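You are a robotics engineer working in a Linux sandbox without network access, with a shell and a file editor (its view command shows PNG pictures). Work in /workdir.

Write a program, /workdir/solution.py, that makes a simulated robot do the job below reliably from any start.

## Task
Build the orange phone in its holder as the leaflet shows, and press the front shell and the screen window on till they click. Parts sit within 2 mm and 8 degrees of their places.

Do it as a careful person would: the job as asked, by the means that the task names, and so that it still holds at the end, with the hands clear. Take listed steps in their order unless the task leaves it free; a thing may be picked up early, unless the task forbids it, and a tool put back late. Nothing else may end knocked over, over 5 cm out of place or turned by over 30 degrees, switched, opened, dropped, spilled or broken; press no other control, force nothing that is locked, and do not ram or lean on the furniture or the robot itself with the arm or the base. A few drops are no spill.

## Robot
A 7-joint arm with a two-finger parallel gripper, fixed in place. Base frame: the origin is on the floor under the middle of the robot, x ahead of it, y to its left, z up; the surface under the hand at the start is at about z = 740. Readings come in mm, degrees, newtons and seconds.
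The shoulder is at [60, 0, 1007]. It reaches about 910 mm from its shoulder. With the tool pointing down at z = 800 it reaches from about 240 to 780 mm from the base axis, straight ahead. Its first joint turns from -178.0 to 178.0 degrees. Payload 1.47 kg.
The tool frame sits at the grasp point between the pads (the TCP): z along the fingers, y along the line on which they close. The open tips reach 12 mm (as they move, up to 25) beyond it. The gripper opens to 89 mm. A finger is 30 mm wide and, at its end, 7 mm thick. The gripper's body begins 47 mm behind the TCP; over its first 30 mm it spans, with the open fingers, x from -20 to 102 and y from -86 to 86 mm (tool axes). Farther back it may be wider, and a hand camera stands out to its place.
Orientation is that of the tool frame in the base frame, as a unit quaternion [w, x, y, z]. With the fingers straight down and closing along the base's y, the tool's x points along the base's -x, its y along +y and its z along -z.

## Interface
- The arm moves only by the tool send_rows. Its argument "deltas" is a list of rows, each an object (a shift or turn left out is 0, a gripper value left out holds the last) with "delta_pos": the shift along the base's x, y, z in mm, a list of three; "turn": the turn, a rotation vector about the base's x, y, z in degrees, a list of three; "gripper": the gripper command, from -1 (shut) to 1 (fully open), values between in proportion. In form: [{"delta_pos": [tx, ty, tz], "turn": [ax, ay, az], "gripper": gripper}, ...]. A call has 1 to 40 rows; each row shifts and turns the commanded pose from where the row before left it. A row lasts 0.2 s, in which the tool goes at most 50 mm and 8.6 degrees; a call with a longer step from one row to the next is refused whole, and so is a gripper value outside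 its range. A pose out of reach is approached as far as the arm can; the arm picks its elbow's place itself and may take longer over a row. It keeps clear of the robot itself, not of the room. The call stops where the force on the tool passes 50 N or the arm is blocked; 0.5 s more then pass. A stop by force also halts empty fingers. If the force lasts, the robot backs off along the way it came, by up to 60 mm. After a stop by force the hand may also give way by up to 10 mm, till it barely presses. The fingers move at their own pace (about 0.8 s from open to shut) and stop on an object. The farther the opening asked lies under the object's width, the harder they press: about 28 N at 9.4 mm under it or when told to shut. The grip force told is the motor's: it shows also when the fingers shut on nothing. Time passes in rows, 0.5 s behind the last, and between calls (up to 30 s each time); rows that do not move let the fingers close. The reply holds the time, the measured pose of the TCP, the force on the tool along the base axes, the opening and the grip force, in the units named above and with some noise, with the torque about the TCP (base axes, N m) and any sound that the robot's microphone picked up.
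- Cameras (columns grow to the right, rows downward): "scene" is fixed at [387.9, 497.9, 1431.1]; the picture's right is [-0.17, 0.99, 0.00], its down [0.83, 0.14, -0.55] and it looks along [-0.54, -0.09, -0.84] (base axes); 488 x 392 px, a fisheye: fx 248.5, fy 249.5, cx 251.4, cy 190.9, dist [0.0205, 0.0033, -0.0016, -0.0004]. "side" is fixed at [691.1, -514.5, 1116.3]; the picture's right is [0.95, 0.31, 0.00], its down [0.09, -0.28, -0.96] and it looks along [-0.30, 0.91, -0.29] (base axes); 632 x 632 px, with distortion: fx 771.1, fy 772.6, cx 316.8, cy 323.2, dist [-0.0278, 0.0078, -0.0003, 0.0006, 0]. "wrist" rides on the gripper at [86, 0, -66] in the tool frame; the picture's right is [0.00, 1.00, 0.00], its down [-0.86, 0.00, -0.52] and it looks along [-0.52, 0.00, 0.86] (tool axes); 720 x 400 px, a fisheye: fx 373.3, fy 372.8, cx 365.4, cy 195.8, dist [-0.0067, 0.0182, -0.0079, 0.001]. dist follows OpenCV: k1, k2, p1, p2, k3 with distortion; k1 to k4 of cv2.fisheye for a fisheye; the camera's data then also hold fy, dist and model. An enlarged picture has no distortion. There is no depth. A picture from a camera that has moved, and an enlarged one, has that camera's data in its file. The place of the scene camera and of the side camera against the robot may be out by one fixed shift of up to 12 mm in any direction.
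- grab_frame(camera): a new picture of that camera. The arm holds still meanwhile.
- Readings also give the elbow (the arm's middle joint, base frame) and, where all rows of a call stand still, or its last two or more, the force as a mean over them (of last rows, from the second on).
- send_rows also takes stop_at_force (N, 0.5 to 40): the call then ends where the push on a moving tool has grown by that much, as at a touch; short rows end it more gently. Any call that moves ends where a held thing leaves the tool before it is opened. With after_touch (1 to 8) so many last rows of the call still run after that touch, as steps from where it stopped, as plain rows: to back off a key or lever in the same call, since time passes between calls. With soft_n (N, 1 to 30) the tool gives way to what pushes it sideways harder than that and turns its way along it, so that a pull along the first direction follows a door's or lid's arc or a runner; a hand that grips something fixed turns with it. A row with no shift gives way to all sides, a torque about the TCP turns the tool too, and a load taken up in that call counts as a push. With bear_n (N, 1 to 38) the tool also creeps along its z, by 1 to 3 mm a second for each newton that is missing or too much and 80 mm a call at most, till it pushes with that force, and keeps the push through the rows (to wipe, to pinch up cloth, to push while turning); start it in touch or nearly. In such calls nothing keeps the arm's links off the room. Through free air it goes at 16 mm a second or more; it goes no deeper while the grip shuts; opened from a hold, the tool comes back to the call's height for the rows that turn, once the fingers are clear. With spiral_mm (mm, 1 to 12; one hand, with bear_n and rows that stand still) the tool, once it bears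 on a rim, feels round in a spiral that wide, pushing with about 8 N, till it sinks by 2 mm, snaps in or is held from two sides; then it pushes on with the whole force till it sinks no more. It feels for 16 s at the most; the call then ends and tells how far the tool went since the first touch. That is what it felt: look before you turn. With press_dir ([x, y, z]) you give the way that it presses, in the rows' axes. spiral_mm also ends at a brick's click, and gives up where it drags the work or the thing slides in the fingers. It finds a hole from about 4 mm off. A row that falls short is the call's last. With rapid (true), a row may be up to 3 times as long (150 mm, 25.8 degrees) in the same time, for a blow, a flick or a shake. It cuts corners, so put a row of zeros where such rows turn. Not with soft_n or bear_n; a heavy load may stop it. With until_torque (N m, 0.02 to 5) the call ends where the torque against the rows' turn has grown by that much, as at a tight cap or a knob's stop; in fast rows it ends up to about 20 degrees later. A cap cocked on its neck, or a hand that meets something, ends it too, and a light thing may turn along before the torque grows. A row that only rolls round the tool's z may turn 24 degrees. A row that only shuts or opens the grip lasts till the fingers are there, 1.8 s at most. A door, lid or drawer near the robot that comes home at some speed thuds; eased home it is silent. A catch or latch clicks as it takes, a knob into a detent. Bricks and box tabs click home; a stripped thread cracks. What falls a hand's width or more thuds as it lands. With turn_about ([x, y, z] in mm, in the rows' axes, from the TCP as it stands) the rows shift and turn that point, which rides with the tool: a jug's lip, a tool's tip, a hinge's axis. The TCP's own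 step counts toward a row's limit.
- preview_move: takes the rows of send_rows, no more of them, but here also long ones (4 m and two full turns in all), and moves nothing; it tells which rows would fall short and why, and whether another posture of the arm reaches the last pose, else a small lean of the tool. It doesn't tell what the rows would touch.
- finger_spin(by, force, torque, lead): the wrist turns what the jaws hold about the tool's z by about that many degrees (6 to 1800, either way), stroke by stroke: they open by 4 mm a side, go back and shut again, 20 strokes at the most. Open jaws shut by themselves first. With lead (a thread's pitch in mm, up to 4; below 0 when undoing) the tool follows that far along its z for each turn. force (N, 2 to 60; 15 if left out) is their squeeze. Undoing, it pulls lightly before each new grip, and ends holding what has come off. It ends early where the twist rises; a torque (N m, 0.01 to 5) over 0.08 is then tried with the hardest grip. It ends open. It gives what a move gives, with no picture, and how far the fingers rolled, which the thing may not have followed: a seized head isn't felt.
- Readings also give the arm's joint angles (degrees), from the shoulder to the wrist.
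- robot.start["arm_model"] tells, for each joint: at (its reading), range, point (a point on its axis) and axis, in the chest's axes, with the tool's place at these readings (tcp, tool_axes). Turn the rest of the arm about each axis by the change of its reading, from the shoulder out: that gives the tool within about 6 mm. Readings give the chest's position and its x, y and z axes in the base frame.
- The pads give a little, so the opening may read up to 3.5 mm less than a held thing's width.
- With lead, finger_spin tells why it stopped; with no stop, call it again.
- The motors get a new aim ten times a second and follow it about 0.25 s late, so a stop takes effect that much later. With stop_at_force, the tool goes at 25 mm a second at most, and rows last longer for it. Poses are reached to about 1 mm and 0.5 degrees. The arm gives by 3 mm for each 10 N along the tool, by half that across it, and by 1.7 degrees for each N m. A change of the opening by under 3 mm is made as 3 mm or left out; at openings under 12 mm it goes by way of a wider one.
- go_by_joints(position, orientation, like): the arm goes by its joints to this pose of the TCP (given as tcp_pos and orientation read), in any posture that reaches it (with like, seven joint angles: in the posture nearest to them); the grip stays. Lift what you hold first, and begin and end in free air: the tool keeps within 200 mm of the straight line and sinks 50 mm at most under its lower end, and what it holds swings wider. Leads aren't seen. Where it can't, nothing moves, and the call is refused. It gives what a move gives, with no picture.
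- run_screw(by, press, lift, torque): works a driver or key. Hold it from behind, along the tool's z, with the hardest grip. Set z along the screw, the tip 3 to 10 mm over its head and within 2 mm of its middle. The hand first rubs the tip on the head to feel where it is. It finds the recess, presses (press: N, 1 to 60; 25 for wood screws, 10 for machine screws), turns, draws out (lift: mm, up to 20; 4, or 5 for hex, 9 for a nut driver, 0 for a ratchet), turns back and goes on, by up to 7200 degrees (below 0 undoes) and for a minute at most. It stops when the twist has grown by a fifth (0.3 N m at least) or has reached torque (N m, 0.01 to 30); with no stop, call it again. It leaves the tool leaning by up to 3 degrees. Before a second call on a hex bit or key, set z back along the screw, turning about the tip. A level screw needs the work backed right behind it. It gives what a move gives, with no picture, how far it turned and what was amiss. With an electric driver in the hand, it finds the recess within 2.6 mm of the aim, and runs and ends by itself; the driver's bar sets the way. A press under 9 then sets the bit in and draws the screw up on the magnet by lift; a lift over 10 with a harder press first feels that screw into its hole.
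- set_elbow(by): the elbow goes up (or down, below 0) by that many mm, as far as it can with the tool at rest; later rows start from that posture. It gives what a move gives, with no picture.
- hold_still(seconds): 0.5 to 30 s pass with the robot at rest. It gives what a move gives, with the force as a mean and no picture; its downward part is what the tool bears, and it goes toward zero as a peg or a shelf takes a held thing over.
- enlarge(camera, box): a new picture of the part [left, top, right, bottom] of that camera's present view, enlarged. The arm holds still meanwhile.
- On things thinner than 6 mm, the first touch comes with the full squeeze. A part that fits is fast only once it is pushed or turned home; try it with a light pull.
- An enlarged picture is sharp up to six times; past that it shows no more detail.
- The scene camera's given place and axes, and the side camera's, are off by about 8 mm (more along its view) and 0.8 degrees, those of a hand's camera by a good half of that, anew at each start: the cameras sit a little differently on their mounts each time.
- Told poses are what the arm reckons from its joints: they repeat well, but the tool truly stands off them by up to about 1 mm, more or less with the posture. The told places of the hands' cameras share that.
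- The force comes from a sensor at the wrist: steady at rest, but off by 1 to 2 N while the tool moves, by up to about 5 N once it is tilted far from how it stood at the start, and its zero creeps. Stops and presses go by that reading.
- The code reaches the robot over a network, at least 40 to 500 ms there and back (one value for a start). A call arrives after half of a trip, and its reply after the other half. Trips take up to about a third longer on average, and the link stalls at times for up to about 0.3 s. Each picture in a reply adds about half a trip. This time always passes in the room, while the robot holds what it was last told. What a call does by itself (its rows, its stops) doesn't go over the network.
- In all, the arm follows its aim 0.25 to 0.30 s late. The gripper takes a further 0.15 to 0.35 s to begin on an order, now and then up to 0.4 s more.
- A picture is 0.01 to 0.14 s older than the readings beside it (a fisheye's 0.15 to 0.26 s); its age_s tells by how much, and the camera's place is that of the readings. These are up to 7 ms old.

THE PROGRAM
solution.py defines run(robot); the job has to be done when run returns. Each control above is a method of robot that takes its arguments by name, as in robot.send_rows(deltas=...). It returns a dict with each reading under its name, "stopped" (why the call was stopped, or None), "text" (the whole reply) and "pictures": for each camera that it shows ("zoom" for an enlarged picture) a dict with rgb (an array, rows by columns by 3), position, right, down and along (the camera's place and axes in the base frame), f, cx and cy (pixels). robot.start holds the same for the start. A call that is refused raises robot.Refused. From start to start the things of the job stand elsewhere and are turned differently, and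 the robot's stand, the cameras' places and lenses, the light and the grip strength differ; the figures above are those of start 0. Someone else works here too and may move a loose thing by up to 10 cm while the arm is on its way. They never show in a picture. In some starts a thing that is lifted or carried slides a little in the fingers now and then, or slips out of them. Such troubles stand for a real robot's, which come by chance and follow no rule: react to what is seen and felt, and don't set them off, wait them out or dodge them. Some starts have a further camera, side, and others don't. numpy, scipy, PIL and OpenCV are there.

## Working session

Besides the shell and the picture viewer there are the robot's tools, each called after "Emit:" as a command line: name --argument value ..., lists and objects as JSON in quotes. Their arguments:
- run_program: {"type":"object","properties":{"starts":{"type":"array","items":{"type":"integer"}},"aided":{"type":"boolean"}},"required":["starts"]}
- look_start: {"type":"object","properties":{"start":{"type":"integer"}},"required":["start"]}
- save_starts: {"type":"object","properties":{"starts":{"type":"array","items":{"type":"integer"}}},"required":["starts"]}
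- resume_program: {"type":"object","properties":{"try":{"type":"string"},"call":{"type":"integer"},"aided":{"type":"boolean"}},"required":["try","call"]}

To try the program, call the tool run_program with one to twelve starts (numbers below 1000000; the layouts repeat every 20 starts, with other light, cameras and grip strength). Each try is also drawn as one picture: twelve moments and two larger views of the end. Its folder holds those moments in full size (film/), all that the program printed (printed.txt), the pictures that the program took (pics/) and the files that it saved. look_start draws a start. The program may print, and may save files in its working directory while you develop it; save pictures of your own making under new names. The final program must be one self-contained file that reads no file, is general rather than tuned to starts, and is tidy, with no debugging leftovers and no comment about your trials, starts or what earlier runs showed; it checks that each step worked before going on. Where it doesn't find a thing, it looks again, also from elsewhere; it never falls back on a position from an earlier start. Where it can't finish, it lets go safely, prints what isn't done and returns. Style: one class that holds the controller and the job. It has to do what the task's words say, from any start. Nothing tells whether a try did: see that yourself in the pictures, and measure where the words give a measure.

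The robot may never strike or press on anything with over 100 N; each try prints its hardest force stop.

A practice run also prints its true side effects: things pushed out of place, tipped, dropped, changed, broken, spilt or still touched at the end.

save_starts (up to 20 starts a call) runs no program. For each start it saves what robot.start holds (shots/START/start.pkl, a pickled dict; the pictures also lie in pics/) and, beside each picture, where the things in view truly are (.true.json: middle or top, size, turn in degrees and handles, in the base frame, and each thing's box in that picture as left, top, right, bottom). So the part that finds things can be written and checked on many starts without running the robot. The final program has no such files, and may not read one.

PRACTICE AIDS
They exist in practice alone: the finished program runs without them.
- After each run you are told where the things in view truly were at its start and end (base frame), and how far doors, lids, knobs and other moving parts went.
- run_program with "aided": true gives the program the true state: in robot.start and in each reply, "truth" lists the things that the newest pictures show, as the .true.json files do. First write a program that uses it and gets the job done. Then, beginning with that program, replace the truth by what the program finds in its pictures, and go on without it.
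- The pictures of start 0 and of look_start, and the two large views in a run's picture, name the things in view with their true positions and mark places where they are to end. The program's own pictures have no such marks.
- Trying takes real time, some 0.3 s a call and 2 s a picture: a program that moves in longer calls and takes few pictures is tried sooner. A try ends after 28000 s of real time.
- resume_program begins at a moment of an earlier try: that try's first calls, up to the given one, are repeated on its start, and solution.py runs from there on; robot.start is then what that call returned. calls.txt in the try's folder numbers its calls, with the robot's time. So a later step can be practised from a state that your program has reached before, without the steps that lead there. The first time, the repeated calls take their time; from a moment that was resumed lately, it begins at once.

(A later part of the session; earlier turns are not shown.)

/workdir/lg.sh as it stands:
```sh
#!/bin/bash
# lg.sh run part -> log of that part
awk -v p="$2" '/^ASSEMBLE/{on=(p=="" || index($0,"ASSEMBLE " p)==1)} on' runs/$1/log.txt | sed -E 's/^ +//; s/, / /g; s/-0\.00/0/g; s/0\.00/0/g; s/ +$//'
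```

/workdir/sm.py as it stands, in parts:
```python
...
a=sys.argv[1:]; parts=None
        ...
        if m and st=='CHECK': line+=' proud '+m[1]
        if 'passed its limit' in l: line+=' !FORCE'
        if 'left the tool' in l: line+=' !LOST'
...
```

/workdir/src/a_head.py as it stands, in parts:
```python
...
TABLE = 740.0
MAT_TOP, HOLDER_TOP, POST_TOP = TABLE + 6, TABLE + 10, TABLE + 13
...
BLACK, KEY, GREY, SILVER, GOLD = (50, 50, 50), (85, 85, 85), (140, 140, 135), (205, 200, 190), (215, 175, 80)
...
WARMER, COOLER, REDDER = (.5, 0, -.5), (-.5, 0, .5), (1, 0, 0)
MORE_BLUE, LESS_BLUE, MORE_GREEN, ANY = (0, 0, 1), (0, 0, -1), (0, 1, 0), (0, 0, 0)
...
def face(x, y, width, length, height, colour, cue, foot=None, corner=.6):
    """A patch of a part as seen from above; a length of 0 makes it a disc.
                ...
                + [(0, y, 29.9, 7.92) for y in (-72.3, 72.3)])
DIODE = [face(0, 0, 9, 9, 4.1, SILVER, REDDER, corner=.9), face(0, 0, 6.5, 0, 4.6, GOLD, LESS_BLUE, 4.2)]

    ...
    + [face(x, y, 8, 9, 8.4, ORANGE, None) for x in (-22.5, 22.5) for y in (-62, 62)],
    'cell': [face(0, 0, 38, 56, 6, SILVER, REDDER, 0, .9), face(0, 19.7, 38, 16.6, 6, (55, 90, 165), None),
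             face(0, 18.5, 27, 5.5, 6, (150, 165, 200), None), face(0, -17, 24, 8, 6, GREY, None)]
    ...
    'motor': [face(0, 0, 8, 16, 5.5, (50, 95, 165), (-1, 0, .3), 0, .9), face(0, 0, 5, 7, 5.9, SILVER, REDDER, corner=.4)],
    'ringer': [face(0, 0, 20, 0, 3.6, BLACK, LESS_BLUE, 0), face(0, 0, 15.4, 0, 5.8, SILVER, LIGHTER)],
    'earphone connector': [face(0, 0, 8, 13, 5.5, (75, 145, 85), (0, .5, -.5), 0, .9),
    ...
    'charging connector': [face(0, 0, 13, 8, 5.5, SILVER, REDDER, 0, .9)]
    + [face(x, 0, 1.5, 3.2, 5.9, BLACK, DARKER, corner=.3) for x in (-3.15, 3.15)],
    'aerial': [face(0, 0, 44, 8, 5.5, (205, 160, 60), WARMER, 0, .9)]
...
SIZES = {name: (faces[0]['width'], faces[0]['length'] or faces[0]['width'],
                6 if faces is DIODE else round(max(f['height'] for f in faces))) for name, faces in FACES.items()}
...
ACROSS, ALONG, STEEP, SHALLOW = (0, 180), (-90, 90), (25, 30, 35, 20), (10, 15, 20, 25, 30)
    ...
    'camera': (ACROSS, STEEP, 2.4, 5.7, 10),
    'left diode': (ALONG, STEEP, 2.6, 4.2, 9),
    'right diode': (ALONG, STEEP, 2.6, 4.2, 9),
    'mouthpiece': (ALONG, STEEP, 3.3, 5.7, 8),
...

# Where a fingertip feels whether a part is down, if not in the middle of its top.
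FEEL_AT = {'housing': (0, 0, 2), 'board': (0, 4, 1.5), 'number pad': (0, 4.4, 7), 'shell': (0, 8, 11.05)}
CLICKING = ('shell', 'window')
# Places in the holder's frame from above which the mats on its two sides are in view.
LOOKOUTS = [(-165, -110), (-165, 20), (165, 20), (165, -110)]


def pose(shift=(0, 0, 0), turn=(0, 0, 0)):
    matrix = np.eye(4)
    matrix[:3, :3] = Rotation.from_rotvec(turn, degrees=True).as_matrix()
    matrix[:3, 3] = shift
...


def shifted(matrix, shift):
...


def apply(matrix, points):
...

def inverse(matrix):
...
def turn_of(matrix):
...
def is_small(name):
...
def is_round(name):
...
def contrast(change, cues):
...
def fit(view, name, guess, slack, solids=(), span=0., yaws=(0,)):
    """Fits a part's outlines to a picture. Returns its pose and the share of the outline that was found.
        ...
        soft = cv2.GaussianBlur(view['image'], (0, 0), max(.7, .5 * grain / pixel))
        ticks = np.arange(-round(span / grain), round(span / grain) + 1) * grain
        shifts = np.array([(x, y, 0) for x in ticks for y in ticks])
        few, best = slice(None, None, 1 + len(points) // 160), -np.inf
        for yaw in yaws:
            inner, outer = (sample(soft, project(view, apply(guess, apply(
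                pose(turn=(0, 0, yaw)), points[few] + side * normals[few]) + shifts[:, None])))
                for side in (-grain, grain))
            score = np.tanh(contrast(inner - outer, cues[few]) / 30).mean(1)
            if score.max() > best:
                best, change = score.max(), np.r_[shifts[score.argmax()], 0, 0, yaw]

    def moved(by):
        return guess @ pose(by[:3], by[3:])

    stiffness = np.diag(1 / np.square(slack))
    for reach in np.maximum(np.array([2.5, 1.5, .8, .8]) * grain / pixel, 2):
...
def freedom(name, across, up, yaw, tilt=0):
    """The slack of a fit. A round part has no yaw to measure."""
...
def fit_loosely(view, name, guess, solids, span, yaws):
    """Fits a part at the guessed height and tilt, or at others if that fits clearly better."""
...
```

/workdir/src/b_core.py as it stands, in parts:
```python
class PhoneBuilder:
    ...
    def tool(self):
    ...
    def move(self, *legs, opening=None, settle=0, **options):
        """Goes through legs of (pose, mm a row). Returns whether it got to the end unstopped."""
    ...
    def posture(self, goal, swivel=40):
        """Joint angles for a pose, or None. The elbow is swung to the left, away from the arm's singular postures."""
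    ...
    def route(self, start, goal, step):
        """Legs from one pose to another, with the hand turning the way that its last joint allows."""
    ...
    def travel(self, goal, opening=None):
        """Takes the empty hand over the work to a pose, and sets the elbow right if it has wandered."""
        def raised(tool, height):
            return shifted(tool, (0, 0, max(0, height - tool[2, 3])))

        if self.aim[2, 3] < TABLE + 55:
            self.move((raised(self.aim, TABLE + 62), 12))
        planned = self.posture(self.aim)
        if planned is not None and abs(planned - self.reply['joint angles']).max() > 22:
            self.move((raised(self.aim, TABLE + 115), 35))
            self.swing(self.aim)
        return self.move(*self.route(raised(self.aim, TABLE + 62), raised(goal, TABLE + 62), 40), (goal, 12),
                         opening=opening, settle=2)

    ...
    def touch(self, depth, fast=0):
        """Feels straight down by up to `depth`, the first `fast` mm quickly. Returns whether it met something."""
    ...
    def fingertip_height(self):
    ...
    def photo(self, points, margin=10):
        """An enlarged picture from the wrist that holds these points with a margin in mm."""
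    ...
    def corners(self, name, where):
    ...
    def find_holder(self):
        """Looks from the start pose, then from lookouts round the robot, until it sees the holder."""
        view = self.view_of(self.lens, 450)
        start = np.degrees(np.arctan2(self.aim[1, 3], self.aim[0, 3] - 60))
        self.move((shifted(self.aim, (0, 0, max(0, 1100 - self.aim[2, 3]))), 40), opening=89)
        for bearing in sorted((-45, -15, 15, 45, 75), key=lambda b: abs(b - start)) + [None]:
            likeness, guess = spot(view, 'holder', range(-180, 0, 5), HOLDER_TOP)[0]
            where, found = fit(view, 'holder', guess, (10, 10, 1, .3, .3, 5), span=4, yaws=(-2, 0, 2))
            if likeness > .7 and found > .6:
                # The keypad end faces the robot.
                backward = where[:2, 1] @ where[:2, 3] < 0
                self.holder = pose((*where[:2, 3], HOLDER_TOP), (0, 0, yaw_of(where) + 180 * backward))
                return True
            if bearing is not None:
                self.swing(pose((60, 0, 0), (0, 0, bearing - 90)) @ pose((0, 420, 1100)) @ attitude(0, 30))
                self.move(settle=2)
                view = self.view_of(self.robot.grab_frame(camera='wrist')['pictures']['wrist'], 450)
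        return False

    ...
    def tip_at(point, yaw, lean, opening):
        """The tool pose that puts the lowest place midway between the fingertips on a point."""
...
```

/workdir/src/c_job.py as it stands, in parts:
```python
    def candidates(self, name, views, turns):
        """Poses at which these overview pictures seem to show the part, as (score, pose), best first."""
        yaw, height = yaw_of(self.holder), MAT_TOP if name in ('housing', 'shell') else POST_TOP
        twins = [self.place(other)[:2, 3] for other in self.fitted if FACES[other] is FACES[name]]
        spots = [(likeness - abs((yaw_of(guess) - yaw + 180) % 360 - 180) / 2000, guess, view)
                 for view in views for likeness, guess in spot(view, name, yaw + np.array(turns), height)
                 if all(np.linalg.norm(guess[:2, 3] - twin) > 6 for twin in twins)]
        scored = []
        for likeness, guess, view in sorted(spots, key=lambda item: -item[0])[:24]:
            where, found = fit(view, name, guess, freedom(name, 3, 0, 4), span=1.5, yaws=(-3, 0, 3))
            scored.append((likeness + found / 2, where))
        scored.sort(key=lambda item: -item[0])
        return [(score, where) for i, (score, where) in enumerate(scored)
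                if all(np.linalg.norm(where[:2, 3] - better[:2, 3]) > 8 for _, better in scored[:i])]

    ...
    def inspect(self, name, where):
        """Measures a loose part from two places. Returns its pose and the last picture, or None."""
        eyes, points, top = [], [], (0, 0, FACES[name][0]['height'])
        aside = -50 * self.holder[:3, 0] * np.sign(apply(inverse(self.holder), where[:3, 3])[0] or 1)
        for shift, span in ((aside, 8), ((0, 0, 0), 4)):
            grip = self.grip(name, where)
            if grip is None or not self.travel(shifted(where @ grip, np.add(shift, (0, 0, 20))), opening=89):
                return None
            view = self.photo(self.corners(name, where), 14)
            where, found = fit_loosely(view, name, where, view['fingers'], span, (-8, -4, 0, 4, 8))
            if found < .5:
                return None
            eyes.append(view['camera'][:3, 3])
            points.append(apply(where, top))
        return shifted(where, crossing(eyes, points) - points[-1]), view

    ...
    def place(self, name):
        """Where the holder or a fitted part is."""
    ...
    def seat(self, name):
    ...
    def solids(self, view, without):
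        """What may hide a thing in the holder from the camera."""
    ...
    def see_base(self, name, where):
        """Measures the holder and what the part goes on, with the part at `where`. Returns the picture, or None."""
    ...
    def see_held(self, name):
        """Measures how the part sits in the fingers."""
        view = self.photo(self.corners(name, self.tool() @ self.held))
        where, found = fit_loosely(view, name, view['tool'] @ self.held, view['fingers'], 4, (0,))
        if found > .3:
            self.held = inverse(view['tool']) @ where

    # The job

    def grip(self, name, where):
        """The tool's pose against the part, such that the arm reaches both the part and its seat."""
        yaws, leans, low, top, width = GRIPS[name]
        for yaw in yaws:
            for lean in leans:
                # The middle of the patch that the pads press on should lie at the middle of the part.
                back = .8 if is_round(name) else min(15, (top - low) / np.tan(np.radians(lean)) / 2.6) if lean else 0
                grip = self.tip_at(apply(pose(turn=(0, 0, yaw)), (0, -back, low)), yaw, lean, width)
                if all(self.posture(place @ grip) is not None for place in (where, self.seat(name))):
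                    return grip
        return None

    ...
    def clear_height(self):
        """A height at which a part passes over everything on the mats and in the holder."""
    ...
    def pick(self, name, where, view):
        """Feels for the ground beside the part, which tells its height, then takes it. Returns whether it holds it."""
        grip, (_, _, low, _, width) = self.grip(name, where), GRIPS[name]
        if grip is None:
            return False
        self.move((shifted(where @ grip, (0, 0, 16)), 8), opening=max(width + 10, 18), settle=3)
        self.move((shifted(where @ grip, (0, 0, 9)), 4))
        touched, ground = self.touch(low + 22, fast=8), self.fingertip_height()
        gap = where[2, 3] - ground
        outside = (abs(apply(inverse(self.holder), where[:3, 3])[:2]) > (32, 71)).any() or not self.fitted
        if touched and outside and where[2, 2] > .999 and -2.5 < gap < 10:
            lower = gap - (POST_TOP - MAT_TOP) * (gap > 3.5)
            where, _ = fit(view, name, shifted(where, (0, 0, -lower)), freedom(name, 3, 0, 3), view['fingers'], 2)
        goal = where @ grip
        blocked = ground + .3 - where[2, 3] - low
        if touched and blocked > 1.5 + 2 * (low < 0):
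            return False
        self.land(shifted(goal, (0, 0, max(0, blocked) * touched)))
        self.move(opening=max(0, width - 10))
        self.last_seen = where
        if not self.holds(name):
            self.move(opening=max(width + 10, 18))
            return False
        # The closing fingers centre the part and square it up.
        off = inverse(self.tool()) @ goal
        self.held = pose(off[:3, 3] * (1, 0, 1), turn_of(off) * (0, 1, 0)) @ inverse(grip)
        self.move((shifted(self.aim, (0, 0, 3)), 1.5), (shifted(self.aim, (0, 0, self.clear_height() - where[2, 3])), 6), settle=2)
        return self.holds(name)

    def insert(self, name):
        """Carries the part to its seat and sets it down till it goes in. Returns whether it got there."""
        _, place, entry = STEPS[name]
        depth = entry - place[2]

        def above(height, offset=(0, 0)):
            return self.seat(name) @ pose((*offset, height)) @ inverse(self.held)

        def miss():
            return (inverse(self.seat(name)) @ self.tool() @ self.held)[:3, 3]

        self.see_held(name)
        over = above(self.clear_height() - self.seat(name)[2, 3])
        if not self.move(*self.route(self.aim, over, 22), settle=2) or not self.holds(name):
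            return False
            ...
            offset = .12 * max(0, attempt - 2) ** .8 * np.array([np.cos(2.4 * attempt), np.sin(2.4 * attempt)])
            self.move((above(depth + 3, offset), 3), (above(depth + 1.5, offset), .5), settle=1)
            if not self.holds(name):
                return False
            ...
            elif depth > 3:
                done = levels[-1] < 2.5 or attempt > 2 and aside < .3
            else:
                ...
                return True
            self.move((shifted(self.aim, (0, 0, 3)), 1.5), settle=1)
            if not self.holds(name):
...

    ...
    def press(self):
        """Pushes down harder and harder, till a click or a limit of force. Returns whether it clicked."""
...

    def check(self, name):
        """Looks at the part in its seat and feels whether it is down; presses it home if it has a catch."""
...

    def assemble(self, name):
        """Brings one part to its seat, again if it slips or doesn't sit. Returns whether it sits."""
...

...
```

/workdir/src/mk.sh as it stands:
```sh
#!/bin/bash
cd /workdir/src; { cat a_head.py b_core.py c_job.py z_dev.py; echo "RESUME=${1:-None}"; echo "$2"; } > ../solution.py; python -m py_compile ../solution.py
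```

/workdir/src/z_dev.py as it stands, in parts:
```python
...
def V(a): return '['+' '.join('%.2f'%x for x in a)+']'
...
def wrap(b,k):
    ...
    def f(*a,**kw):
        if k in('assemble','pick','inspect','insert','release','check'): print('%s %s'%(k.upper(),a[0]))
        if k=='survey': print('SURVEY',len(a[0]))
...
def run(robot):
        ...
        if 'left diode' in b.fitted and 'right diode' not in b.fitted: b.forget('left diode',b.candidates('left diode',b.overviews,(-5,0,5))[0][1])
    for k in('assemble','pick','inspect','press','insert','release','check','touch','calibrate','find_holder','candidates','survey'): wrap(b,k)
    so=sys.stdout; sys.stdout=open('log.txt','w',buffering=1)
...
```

```bash
cd /workdir/src && python - <<'E'
import re
def sub(fn,a,b,n=1):
    s=open(fn).read(); assert s.count(a)>=1,(fn,a); open(fn,'w').write(s.replace(a,b) if n==0 else s.replace(a,b,n))
h='a_head.py'
sub(h,"face(0, 0, 9, 9, 4.1, SILVER, REDDER, corner=.9)","face(0, 0, 9, 9, 4.1, SILVER, ANY, corner=.9)")
sub(h,"face(0, 0, 38, 56, 6, SILVER, REDDER, 0, .9)","face(0, 0, 37.7, 55.7, 6, SILVER, REDDER, 0, .9)")
sub(h,"face(0, 0, 15.4, 0, 5.8","face(0, 0, 15.1, 0, 5.8")
sub(h,"face(x, 0, 1.5, 3.2, 5.9","face(x, 0, 1.35, 3.1, 5.9")
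sub(h,"'left diode': (ALONG, STEEP, 2.6, 4.2, 9),\n    'right diode': (ALONG, STEEP, 2.6, 4.2, 9),","'left diode': (ALONG, (30, 25, 35), 1.9, 4.2, 9),\n    'right diode': (ALONG, (30, 25, 35), 1.9, 4.2, 9),")
sub(h,"""# Where a fingertip feels""","""# The diodes go in inner edge first, as the outer finger has to stay above the housing's rim.
TIPPED = {'left diode': 6.5, 'right diode': 6.5}

# Where a fingertip feels""")
sub(h,"'shell': (0, 8, 11.05)}","'shell': (0, 9.3, 11.05)}")
sub(h,"""LOOKOUTS = [(-165, -110), (-165, 20), (165, 20), (165, -110)]
""","""LOOKOUTS = [(-165, -110), (-165, 20), (165, 20), (165, -110)]

# The leaflet stands behind the holder and leans back; these corners of the hand have to stay in front of it.
LEAFLET_FOOT, LEAFLET_SLOPE = 122, .36
HAND = [(x, s * y, z) for x, y, z in ((102, 30, -47), (102, 30, -77), (20, 86, -47), (15, 52, 25)) for s in (-1, 1)]
""")
sub(h,"score = np.tanh(contrast(inner - outer, cues[few]) / 30).mean(1)","score = np.tanh(contrast(inner - outer, cues[few]) / 30).mean(1) - np.hypot(*shifts.T[:2]) / span / 30")
b='b_core.py'
sub(b,"opening=opening, settle=2)","opening=opening, settle=7)")
sub(b,"                self.move(settle=2)\n","                self.move(settle=5)\n")
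c='c_job.py'
sub(c,"if all(np.linalg.norm(guess[:2, 3] - twin) > 6 for twin in twins)]","if all(np.linalg.norm(guess[:2, 3] - twin) > 6 for twin in twins)\n                 and (inverse(self.holder) @ guess)[1, 3] < LEAFLET_FOOT]")
sub(c,"where, found = fit_loosely(view, name, where, view['fingers'], span, (-8, -4, 0, 4, 8))","where, found = fit_loosely(view, name, where, self.solids(view, name), span, (-8, -4, 0, 4, 8))")
sub(c,"""        where, found = fit_loosely(view, name, view['tool'] @ self.held, view['fingers'], 4, (0,))
        if found > .3:
            self.held = inverse(view['tool']) @ where
""","""        where, found = fit(view, name, view['tool'] @ self.held, freedom(name, 3, 0, 3 * (not is_small(name))), view['fingers'], 4)
        if not is_small(name):
            slid, found_slid = fit(view, name, where, freedom(name, 5, 5, 5, 8), view['fingers'], 2)
            change = inverse(where) @ slid
            if found_slid > found + .12 and max(abs(change[2, 3]), abs(turn_of(change)).max()) > 1.5:
                where, found = slid, found_slid
        held = inverse(view['tool']) @ where
        if found > .3 and abs(held[1, 3]) < 1.5:
            self.held = held
""")
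sub(c,"""                back = .8 if is_round(name) else min(15, (top - low) / np.tan(np.radians(lean)) / 2.6) if lean else 0
""","""                slope = np.tan(np.radians(lean))
                back = .8 if is_round(name) else (top - low) * (1 / slope - slope) / 3 if lean else 0
""")
sub(c,"if all(self.posture(place @ grip) is not None for place in (where, self.seat(name))):","if all(self.reaches(place @ grip) for place in (where, self.seat(name))):")
sub(c,"""    def grip(self, name, where):""","""    def reaches(self, tool):
        _, y, z = apply(inverse(self.holder) @ tool, HAND).T
        return (y < LEAFLET_FOOT + LEAFLET_SLOPE * (z + HOLDER_TOP - TABLE)).all() and self.posture(tool) is not None

    def grip(self, name, where):""")
sub(c,"self.clear_height() - where[2, 3])), 6), settle=2)","self.clear_height() - where[2, 3])), 6), settle=4)")
sub(c,"""        depth = entry - place[2]

        def above(height, offset=(0, 0)):
            return self.seat(name) @ pose((*offset, height)) @ inverse(self.held)

        def miss():
            return (inverse(self.seat(name)) @ self.tool() @ self.held)[:3, 3]
""","""        depth, tip = entry - place[2], TIPPED.get(name, 0)
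        dip = SIZES[name][1] / 2 * np.sin(np.radians(tip))

        def above(height, offset=(0, 0)):
            return self.seat(name) @ pose((*offset, height + dip), (tip, 0, 0)) @ inverse(self.held)

        def miss():
            return (inverse(self.seat(name)) @ self.tool() @ self.held)[:3, 3] - (0, 0, dip)
""")
sub(c,"*self.route(self.aim, over, 22), settle=2)","*self.route(self.aim, over, 22), settle=5)")
sub(c,"self.move((shifted(self.aim, (0, 0, 3)), 1.5), settle=1)","self.move((shifted(self.aim, (0, 0, 3)), 1.5), settle=3)")
s=open(c).read()
i=s.index("    def check(self, name):"); j=s.index("    def assemble(self, name):")
s=s[:i]+'''    def rub(self, toward):
        """With a fingertip on a part, drags it by a shift and then round in a small circle, so that it drops in."""
        start = shifted(self.aim, (0, 0, -1))
        angles = np.linspace(0, 3 * np.pi, 13)
        ring = [toward + .8 * np.array([np.cos(angle), np.sin(angle), 0]) for angle in angles]
        self.move(*[(shifted(start, shift), .7) for shift in (0 * toward, toward, *ring, toward)])

    def check(self, name):
        """Looks at the part in its seat and feels whether it is down; rubs it in or presses it home as needed."""
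        point = FEEL_AT.get(name, (0, 0, SIZES[name][2]))
        tips = [self.tip_at(point, 0, lean, -2) for lean in ((0,) if name in CLICKING else (30, 25, 20))]
        tip = next((tip for tip in tips if self.reaches(self.seat(name) @ tip)), tips[-1])
        for attempt in range(4):
            self.travel(shifted(self.seat(name) @ tip, (0, 0, 14)), opening=89)
            view = self.see_base(name, self.seat(name))
            if view is None:
                return False
            if is_small(name):
                view = self.photo(self.corners(name, self.seat(name)), 14)
            where, found = fit(view, name, self.seat(name), freedom(name, 3, 0, 5), self.solids(view, name), 3, (-4, 0, 4))
            if found < .4:
                if name not in CLICKING:
                    return False
                where = self.seat(name)
            self.last_seen, offset = where, inverse(self.seat(name)) @ where
            self.move((shifted(self.seat(name) @ tip, (0, 0, 12)), 4), opening=0, settle=5)
            self.move((shifted(self.seat(name) @ tip, (0, 0, 7 if name in ('board', 'shell') else 4)), 3))
            touched = self.touch(9)
            proud = self.fingertip_height() - apply(self.seat(name), point)[2]
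            there = touched and proud > -1.5
            if name in CLICKING:
                sits = there and self.press()
            else:
                sits = there and proud < (1.4 if name == 'board' else .65) and abs(offset[:2, 3]).max() < 1.3
            if sits:
                self.fitted[name] = np.eye(4) if name in CLICKING else shifted(offset, (0, 0, proud * (name == 'board')))
            elif there and attempt < 3:
                if name in CLICKING:
                    self.move((shifted(self.tool(), (0, 0, 3)), 3))
                    self.touch(6)
                self.rub(self.seat(name)[:3, 3] - where[:3, 3])
            self.move((shifted(self.tool(), (0, 0, 16)), 4))
            if sits or not there:
                return sits
        return False

'''+s[j:]
open(c,'w').write(s)
sub('z_dev.py',"if k in('assemble','pick','inspect','insert','release','check'): print","if k=='rub': print('   RUB',V(a[0]))\n        if k in('assemble','pick','inspect','insert','release','check'): print")
sub('z_dev.py',"'candidates','survey'): wrap","'candidates','survey','rub'): wrap")
E
sed -i "s/if 'passed its limit' in l/if l.startswith('RUB'): line+=' RUB'\n        if 'passed its limit' in l/" ../sm.py
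./mk.sh "('016_start15',463,1)"; sed -n 460,465p ../runs/016_start15/calls.txt
```

```text
460 950.7 s send_rows
461 954.5 s send_rows
462 956.0 s send_rows
463 957.7 s send_rows
464 960.6 s send_rows
465 960.9 s enlarge
```

Emit:
resume_program --try "016_start15" --call 463

```text
start 15: the program ran to its end; ended at 1046 s after 34 calls; force stops 0; side effects: none; picture: runs/017_start15/film.png
truly, at the start (base frame, mm): rear housing middle [453.0, 339.0, 752.0], turned -51.0 degrees; phone cell middle [705.0, 136.0, 756.0], turned -46.0 degrees; ringer middle [750.0, 96.0, 756.0], turned -46.0 degrees; vibrator motor middle [614.0, 41.0, 756.0], turned -46.0 degrees; rear camera middle [656.0, -2.0, 756.0], turned -46.0 degrees; torch diode middle [578.0, 6.0, 756.0], turned -46.0 degrees; torch diode middle [620.0, -37.0, 756.0], turned -46.0 degrees; earphone connector middle [695.0, -48.0, 756.0], turned -46.0 degrees; aerial strip middle [671.0, 63.0, 756.0], turned -46.0 degrees; charging connector middle [661.0, -81.0, 756.0], turned -46.0 degrees; mouthpiece capsule middle [542.0, -29.0, 756.0], turned -46.0 degrees; main board middle [771.0, 24.0, 754.0], turned -46.0 degrees; phone screen middle [355.0, 260.0, 755.0], turned -51.0 degrees; earpiece middle [584.0, -72.0, 755.0], turned -46.0 degrees; call key strip middle [355.0, 142.0, 757.0], turned -51.0 degrees; number pad middle [295.0, 212.0, 757.0], turned -51.0 degrees
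truly, at the end (base frame, mm): rear housing middle [568.0, 158.0, 756.0], turned -45.0 degrees; phone cell middle [558.0, 148.0, 755.0], turned -46.0 degrees; ringer middle [580.0, 186.0, 755.0], turned -48.0 degrees; vibrator motor middle [599.0, 165.0, 755.0], turned -45.0 degrees; rear camera middle [603.0, 190.0, 755.0], turned -45.0 degrees; torch diode middle [603.0, 208.0, 755.0], turned -46.0 degrees; torch diode middle [619.0, 192.0, 755.0], turned 135.0 degrees; earphone connector middle [589.0, 205.0, 755.0], turned -45.0 degrees; aerial strip middle [534.0, 124.0, 755.0], turned -45.0 degrees; charging connector middle [521.0, 119.0, 757.0], turned -45.0 degrees; mouthpiece capsule middle [534.0, 108.0, 755.0], turned -46.0 degrees; main board middle [568.0, 158.0, 761.0], turned -45.0 degrees; phone screen middle [355.0, 260.0, 755.0], turned -51.0 degrees; earpiece middle [584.0, -72.0, 755.0], turned -46.0 degrees; call key strip middle [355.0, 142.0, 757.0], turned -51.0 degrees; number pad middle [295.0, 212.0, 757.0], turned -51.0 degrees
left di:4/2 right d:2/2 FAIL board:0/0 | fitted 11
```

```bash
cd /workdir && ./lg.sh 016_start15 "charging" | awk '/^PICK/{on=1} on{print}' | grep -v -E "^fit#.* (holder|housing)" | cut -c1-130;  ./lg.sh 016_start15 "aerial" | awk '/^INSERT/{on=1} on{print}' | grep -E "send|touch"| cut -c1-130; python vf.py 016_start15 225 232 247 250 -c 4 -s 400 -z 12 -n 1; python sm.py 017
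```

```text
PICK charging connector
390 send t=802.3 p=[661.2 -83.0 801.7] F=[-0.5 1.7 1.5] o=17.9
391 send t=803.6 p=[661.2 -82.4 794.9] F=[-0.4 1.4 1.7] o=17.9
392 send t=811.5 p=[661.1 -82.5 775.1] F=[-0.5 1.7 2.1] o=17.9  T35
touch True tip -3.34 proud -11.31
fit#221 charging connector f=0.77 d=[-0.08 -0.05 0] [0 0 -0.11] at [234.45 -103.99 3.65] [0 0 -0.52]
393 send t=814.4 p=[662.0 -82.5 785.5] F=[-0.3 1.6 1.5] o=17.9 [46 50 -53 111 45 24 16]
394 send t=816.5 p=[660.7 -82.2 784.5] F=[-0.3 1.7 1.7] o=17.9
395 send t=818.6 p=[661.7 -82.7 785.3] F=[0.0 1.6 1.3] o=17.9
396 send t=820.0 p=[661.6 -82.7 785.4] F=[-0.3 1.7 1.6] o=8.1
397 send t=822.1 p=[661.3 -82.7 799.4] F=[-0.5 1.6 1.4] o=8.1
pick True low 3.47 lean 25 dz 0.46
INSERT charging connector
fit#222 charging connector f=0.52 d=[0.72 -0.33 0] [0 0 -0.19] at [234.61 -104.08 17.13] [0.21 0.22 -0.76]
fit#223 charging connector f=0.67 d=[-1.44 0.09 -3.23] [0 0 -0.22] at [233.15 -103.95 13.91] [0.21 0.22 -0.99]
fit#224 charging connector f=0.85 d=[-2.04 -0.04 -4.04] [-0.54 4.41 0.11] at [231.09 -103.94 9.88] [-0.29 4.64 -0.87]
399 send t=826.6 p=[520.9 118.9 807.3] F=[-0.3 1.7 1.6] o=8.1 [100 49 -72 136 41 26 45]
fit#225 charging connector f=0.22 d=[0.03 0.05 0] [0 0 -0.04] at [-7.68 -60.53 17.61] [-0.22 0.23 -0.10]
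fit#226 charging connector f=0.35 d=[-0.82 0.04 -2.83] [0 0 0.03] at [-8.52 -60.50 14.79] [-0.22 0.23 -0.08]
fit#227 charging connector f=0.41 d=[0.96 0 2.15] [0.36 -2.97 -0.11] at [-7.54 -60.49 16.93] [0.14 -2.73 -0.18]
402 send t=829.2 p=[521.5 118.6 800.0] F=[-0.3 1.8 1.8] o=8.1
403 send t=831.1 p=[521.6 118.8 798.4] F=[-0.6 1.8 1.7] o=8.1
404 send t=833.4 p=[521.6 118.6 795.3] F=[-0.6 1.6 1.7] o=8.1
touch False part-seat [-0.26 -0.21 0.77] [0.21 0.42 0.36]
insert True
RELEASE charging connector
405 send t=834.9 p=[521.7 118.7 794.2] F=[-0.4 1.6 1.5] o=12.9
406 send t=836.6 p=[521.7 118.6 812.7] F=[-0.3 1.8 1.5] o=12.9
CHECK charging connector
state 406
407 send t=841.7 p=[521.9 121.0 800.9] F=[-1.5 -0.4 0.7] o=88.8 [-55 28 56 145 -38 -1 -13]
fit#232 charging connector f=0.69 d=[-0.31 0.29 0] [0 0 0.06] at [-7.52 -60.39 1.97] [0 0 0.06]
410 send t=844.9 p=[521.0 121.1 798.2] F=[-1.6 -0.5 0.8] o=0.0
411 send t=846.4 p=[521.0 121.1 789.6] F=[-1.7 -0.5 1.2] o=0.0
412 send t=849.7 p=[521.4 121.2 786.2] F=[-1.7 -0.5 1.7] o=0.0  T12
touch True tip 8.20 proud 0.23
413 send t=851.5 p=[521.7 121.6 802.0] F=[-1.7 -0.5 0.9] o=0.0
check True
=> charging connector True off [-0.31 0.29] picks 1 touches 1 t=852
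429 send t=892.1 p=[533.8 123.6 798.5] F=[-1.6 -0.4 0.6] o=43.9 [84 42 -74 134 91 48 -98]
432 send t=894.9 p=[534.2 123.6 788.7] F=[-1.5 -0.5 0.8] o=43.9
433 send t=896.8 p=[534.0 123.7 786.5] F=[-1.5 -0.4 0.7] o=43.9
434 send t=899.1 p=[534.5 123.8 783.5] F=[-1.5 -0.3 2.3] o=43.9
touch False part-seat [0.19 -0.07 0.83] [-0.21 -0.09 0.04]
435 send t=900.5 p=[534.0 124.3 783.3] F=[-2.7 1.1 0.5] o=47.6
436 send t=902.2 p=[534.2 123.3 801.0] F=[-1.7 -0.2 0.6] o=48.1
437 send t=904.7 p=[533.7 123.6 800.6] F=[-1.5 -0.3 0.8] o=88.8
440 send t=908.0 p=[534.8 123.3 797.3] F=[-1.7 -0.7 0.4] o=0.0
441 send t=909.5 p=[534.9 123.1 789.5] F=[-1.8 -0.2 0.8] o=0.0
442 send t=912.7 p=[535.0 123.2 786.4] F=[-2.0 -0.3 1.7] o=0.0  T12
touch True tip 8.43 proud 0.46
443 send t=914.6 p=[535.2 122.9 801.9] F=[-1.7 -0.4 0.7] o=0.0
=> aerial True off [-0.28 -0.25] picks 1 touches 1 t=915
board
  15   | #3 f0.33 (-0.2 -0.5 -0) NO
  15   x S1 S5 x x x x
```

View /workdir/v/a.png

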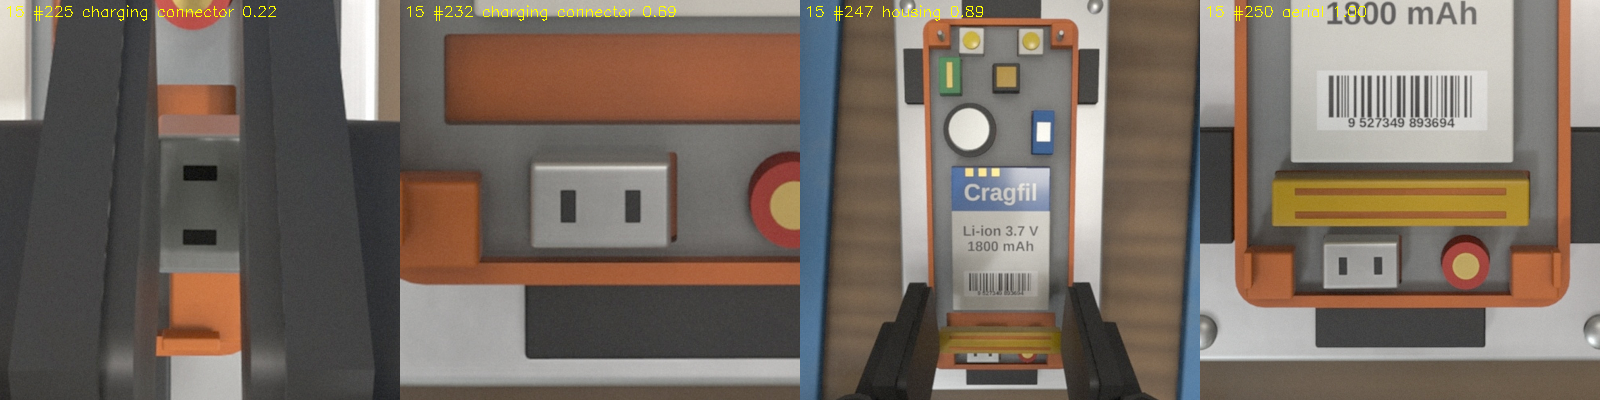

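```bash
cd /workdir && cat runs/016_start15/printed.txt | cut -c1-600; ls runs/017_start15 runs/017_start15/film | head -40; head -12 runs/017_start15/log.txt | cut -c1-150; python vf.py 016_start15 268 017_start15 3 -c 2 -s 640 -z 6
```

```text
left di:4/2 right d:2/2 | fitted 11
runs/017_start15:
calls.txt
film
film.png
fit0001.pkl
fit0002.pkl
fit0003.pkl
fit0004.pkl
fit0005.pkl
fit0006.pkl
fit0007.pkl
fit0008.pkl
fit0009.pkl
fit0010.pkl
fit0011.pkl
fit0012.pkl
fit0013.pkl
fit0014.pkl
fit0015.pkl
fit0016.pkl
fit0017.pkl
fit0018.pkl
fit0019.pkl
fit0020.pkl
fit0021.pkl
img0001.jpg
img0004.jpg
img0007.jpg
img0010.jpg
img0013.jpg
img0016.jpg
img0019.jpg
log.txt
overviews.pkl
pics
printed.txt
solution.py
state_463.pkl
state_465.pkl
survey_469.pkl
CHECK board
   state 463
      464 send t=965.9 p=[572.0, 160.4, 801.6] F=[-1.7, -0.3, 0.5] o=88.3 [79, 43, -68, 127, 96, 47, -98]  
   fit#1 holder f=1.00 d=[-0.29 -0.05 -0.57] [-0.00 -0.00 -0.00] at [-0.29 -0.05 -0.57] [-0.00 -0.00 -0.00]
   fit#2 housing f=0.91 d=[-0.02 0.10 -0.00] [-0.00 -0.00 -0.07] at [0.33 -0.48 -0.04] [-0.00 -0.00 -0.05]
   fit#3 board f=0.33 d=[-0.17 -0.46 0.00] [-0.00 -0.00 -0.03] at [0.16 -0.94 8.36] [-0.00 -0.00 -0.08]
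   check False
ASSEMBLE board
   state 465
   cand [('1.27', '[237.63 47.67]', 0), ('0.75', '[237.58 29.47]', 0), ('0.72', '[237.52 20.97]', 0)]
INSPECT board
      466 send t=971.8 p=[736.6, 60.3, 795.7] F=[-1.3, 0.2, 0.9] o=88.3 [40, 67, -63, 75, 69, 69, -72]  
```

View /workdir/v/a.png

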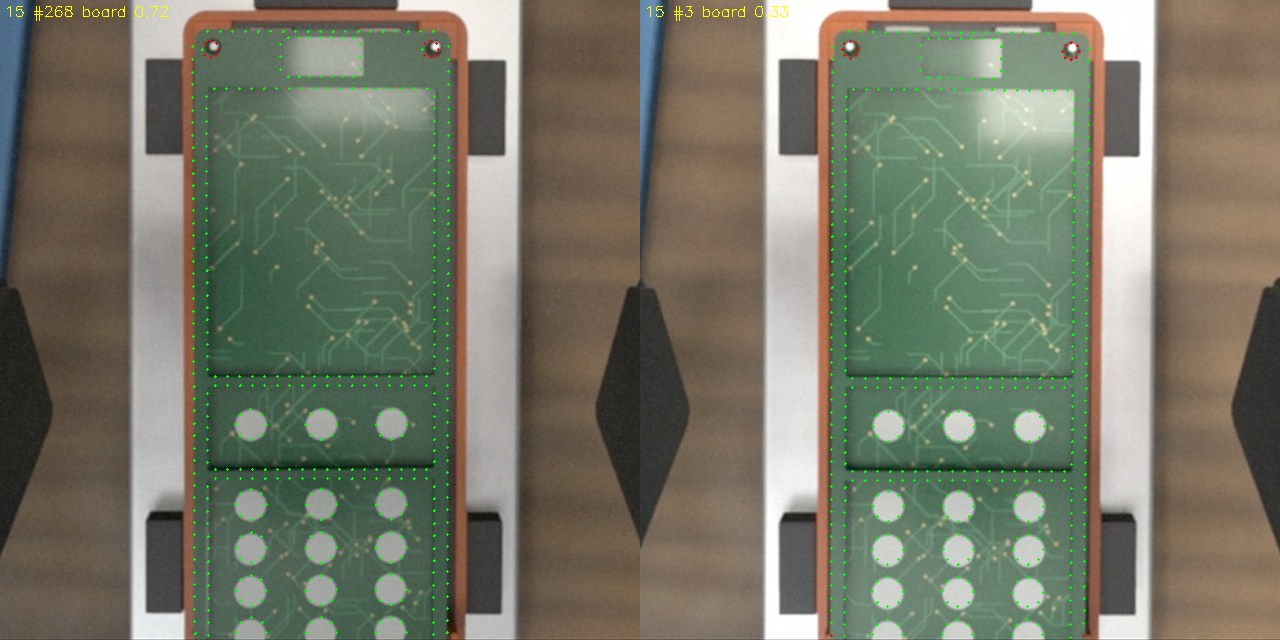

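```bash
cd /workdir/src && python - <<'E'
def sub(fn,a,b,n=1):
    s=open(fn).read(); assert s.count(a)>=1,(fn,a); open(fn,'w').write(s.replace(a,b,n))
c='c_job.py'
sub(c,"""            self.move((above(depth + 3, offset), 3), (above(depth + 1.5, offset), .5), settle=1)
""","""            for again in range(5):
                self.move((above(depth + 3, offset), 3), (above(depth + 1.5, offset), .5), settle=1)
                if abs(miss()[:2] - offset).max() < .3 + .05 * again:
                    break
""")
sub(c,"done = levels[-1] < 2.5 or attempt > 2 and aside < .3","done = levels[-1] < 2.5 and aside < .55 + .1 * attempt or attempt > 2 and aside < .3")
sub(c,"self.move((shifted(self.aim, (0, 0, 3)), 1.5), settle=3)","self.move((shifted(self.aim, (0, 0, max(3, sunk + 2))), 1.5), settle=3)")
E
./mk.sh None "for k in list(HOUSING_POCKETS): del STEPS[k]"
```

```text
(no output)
```

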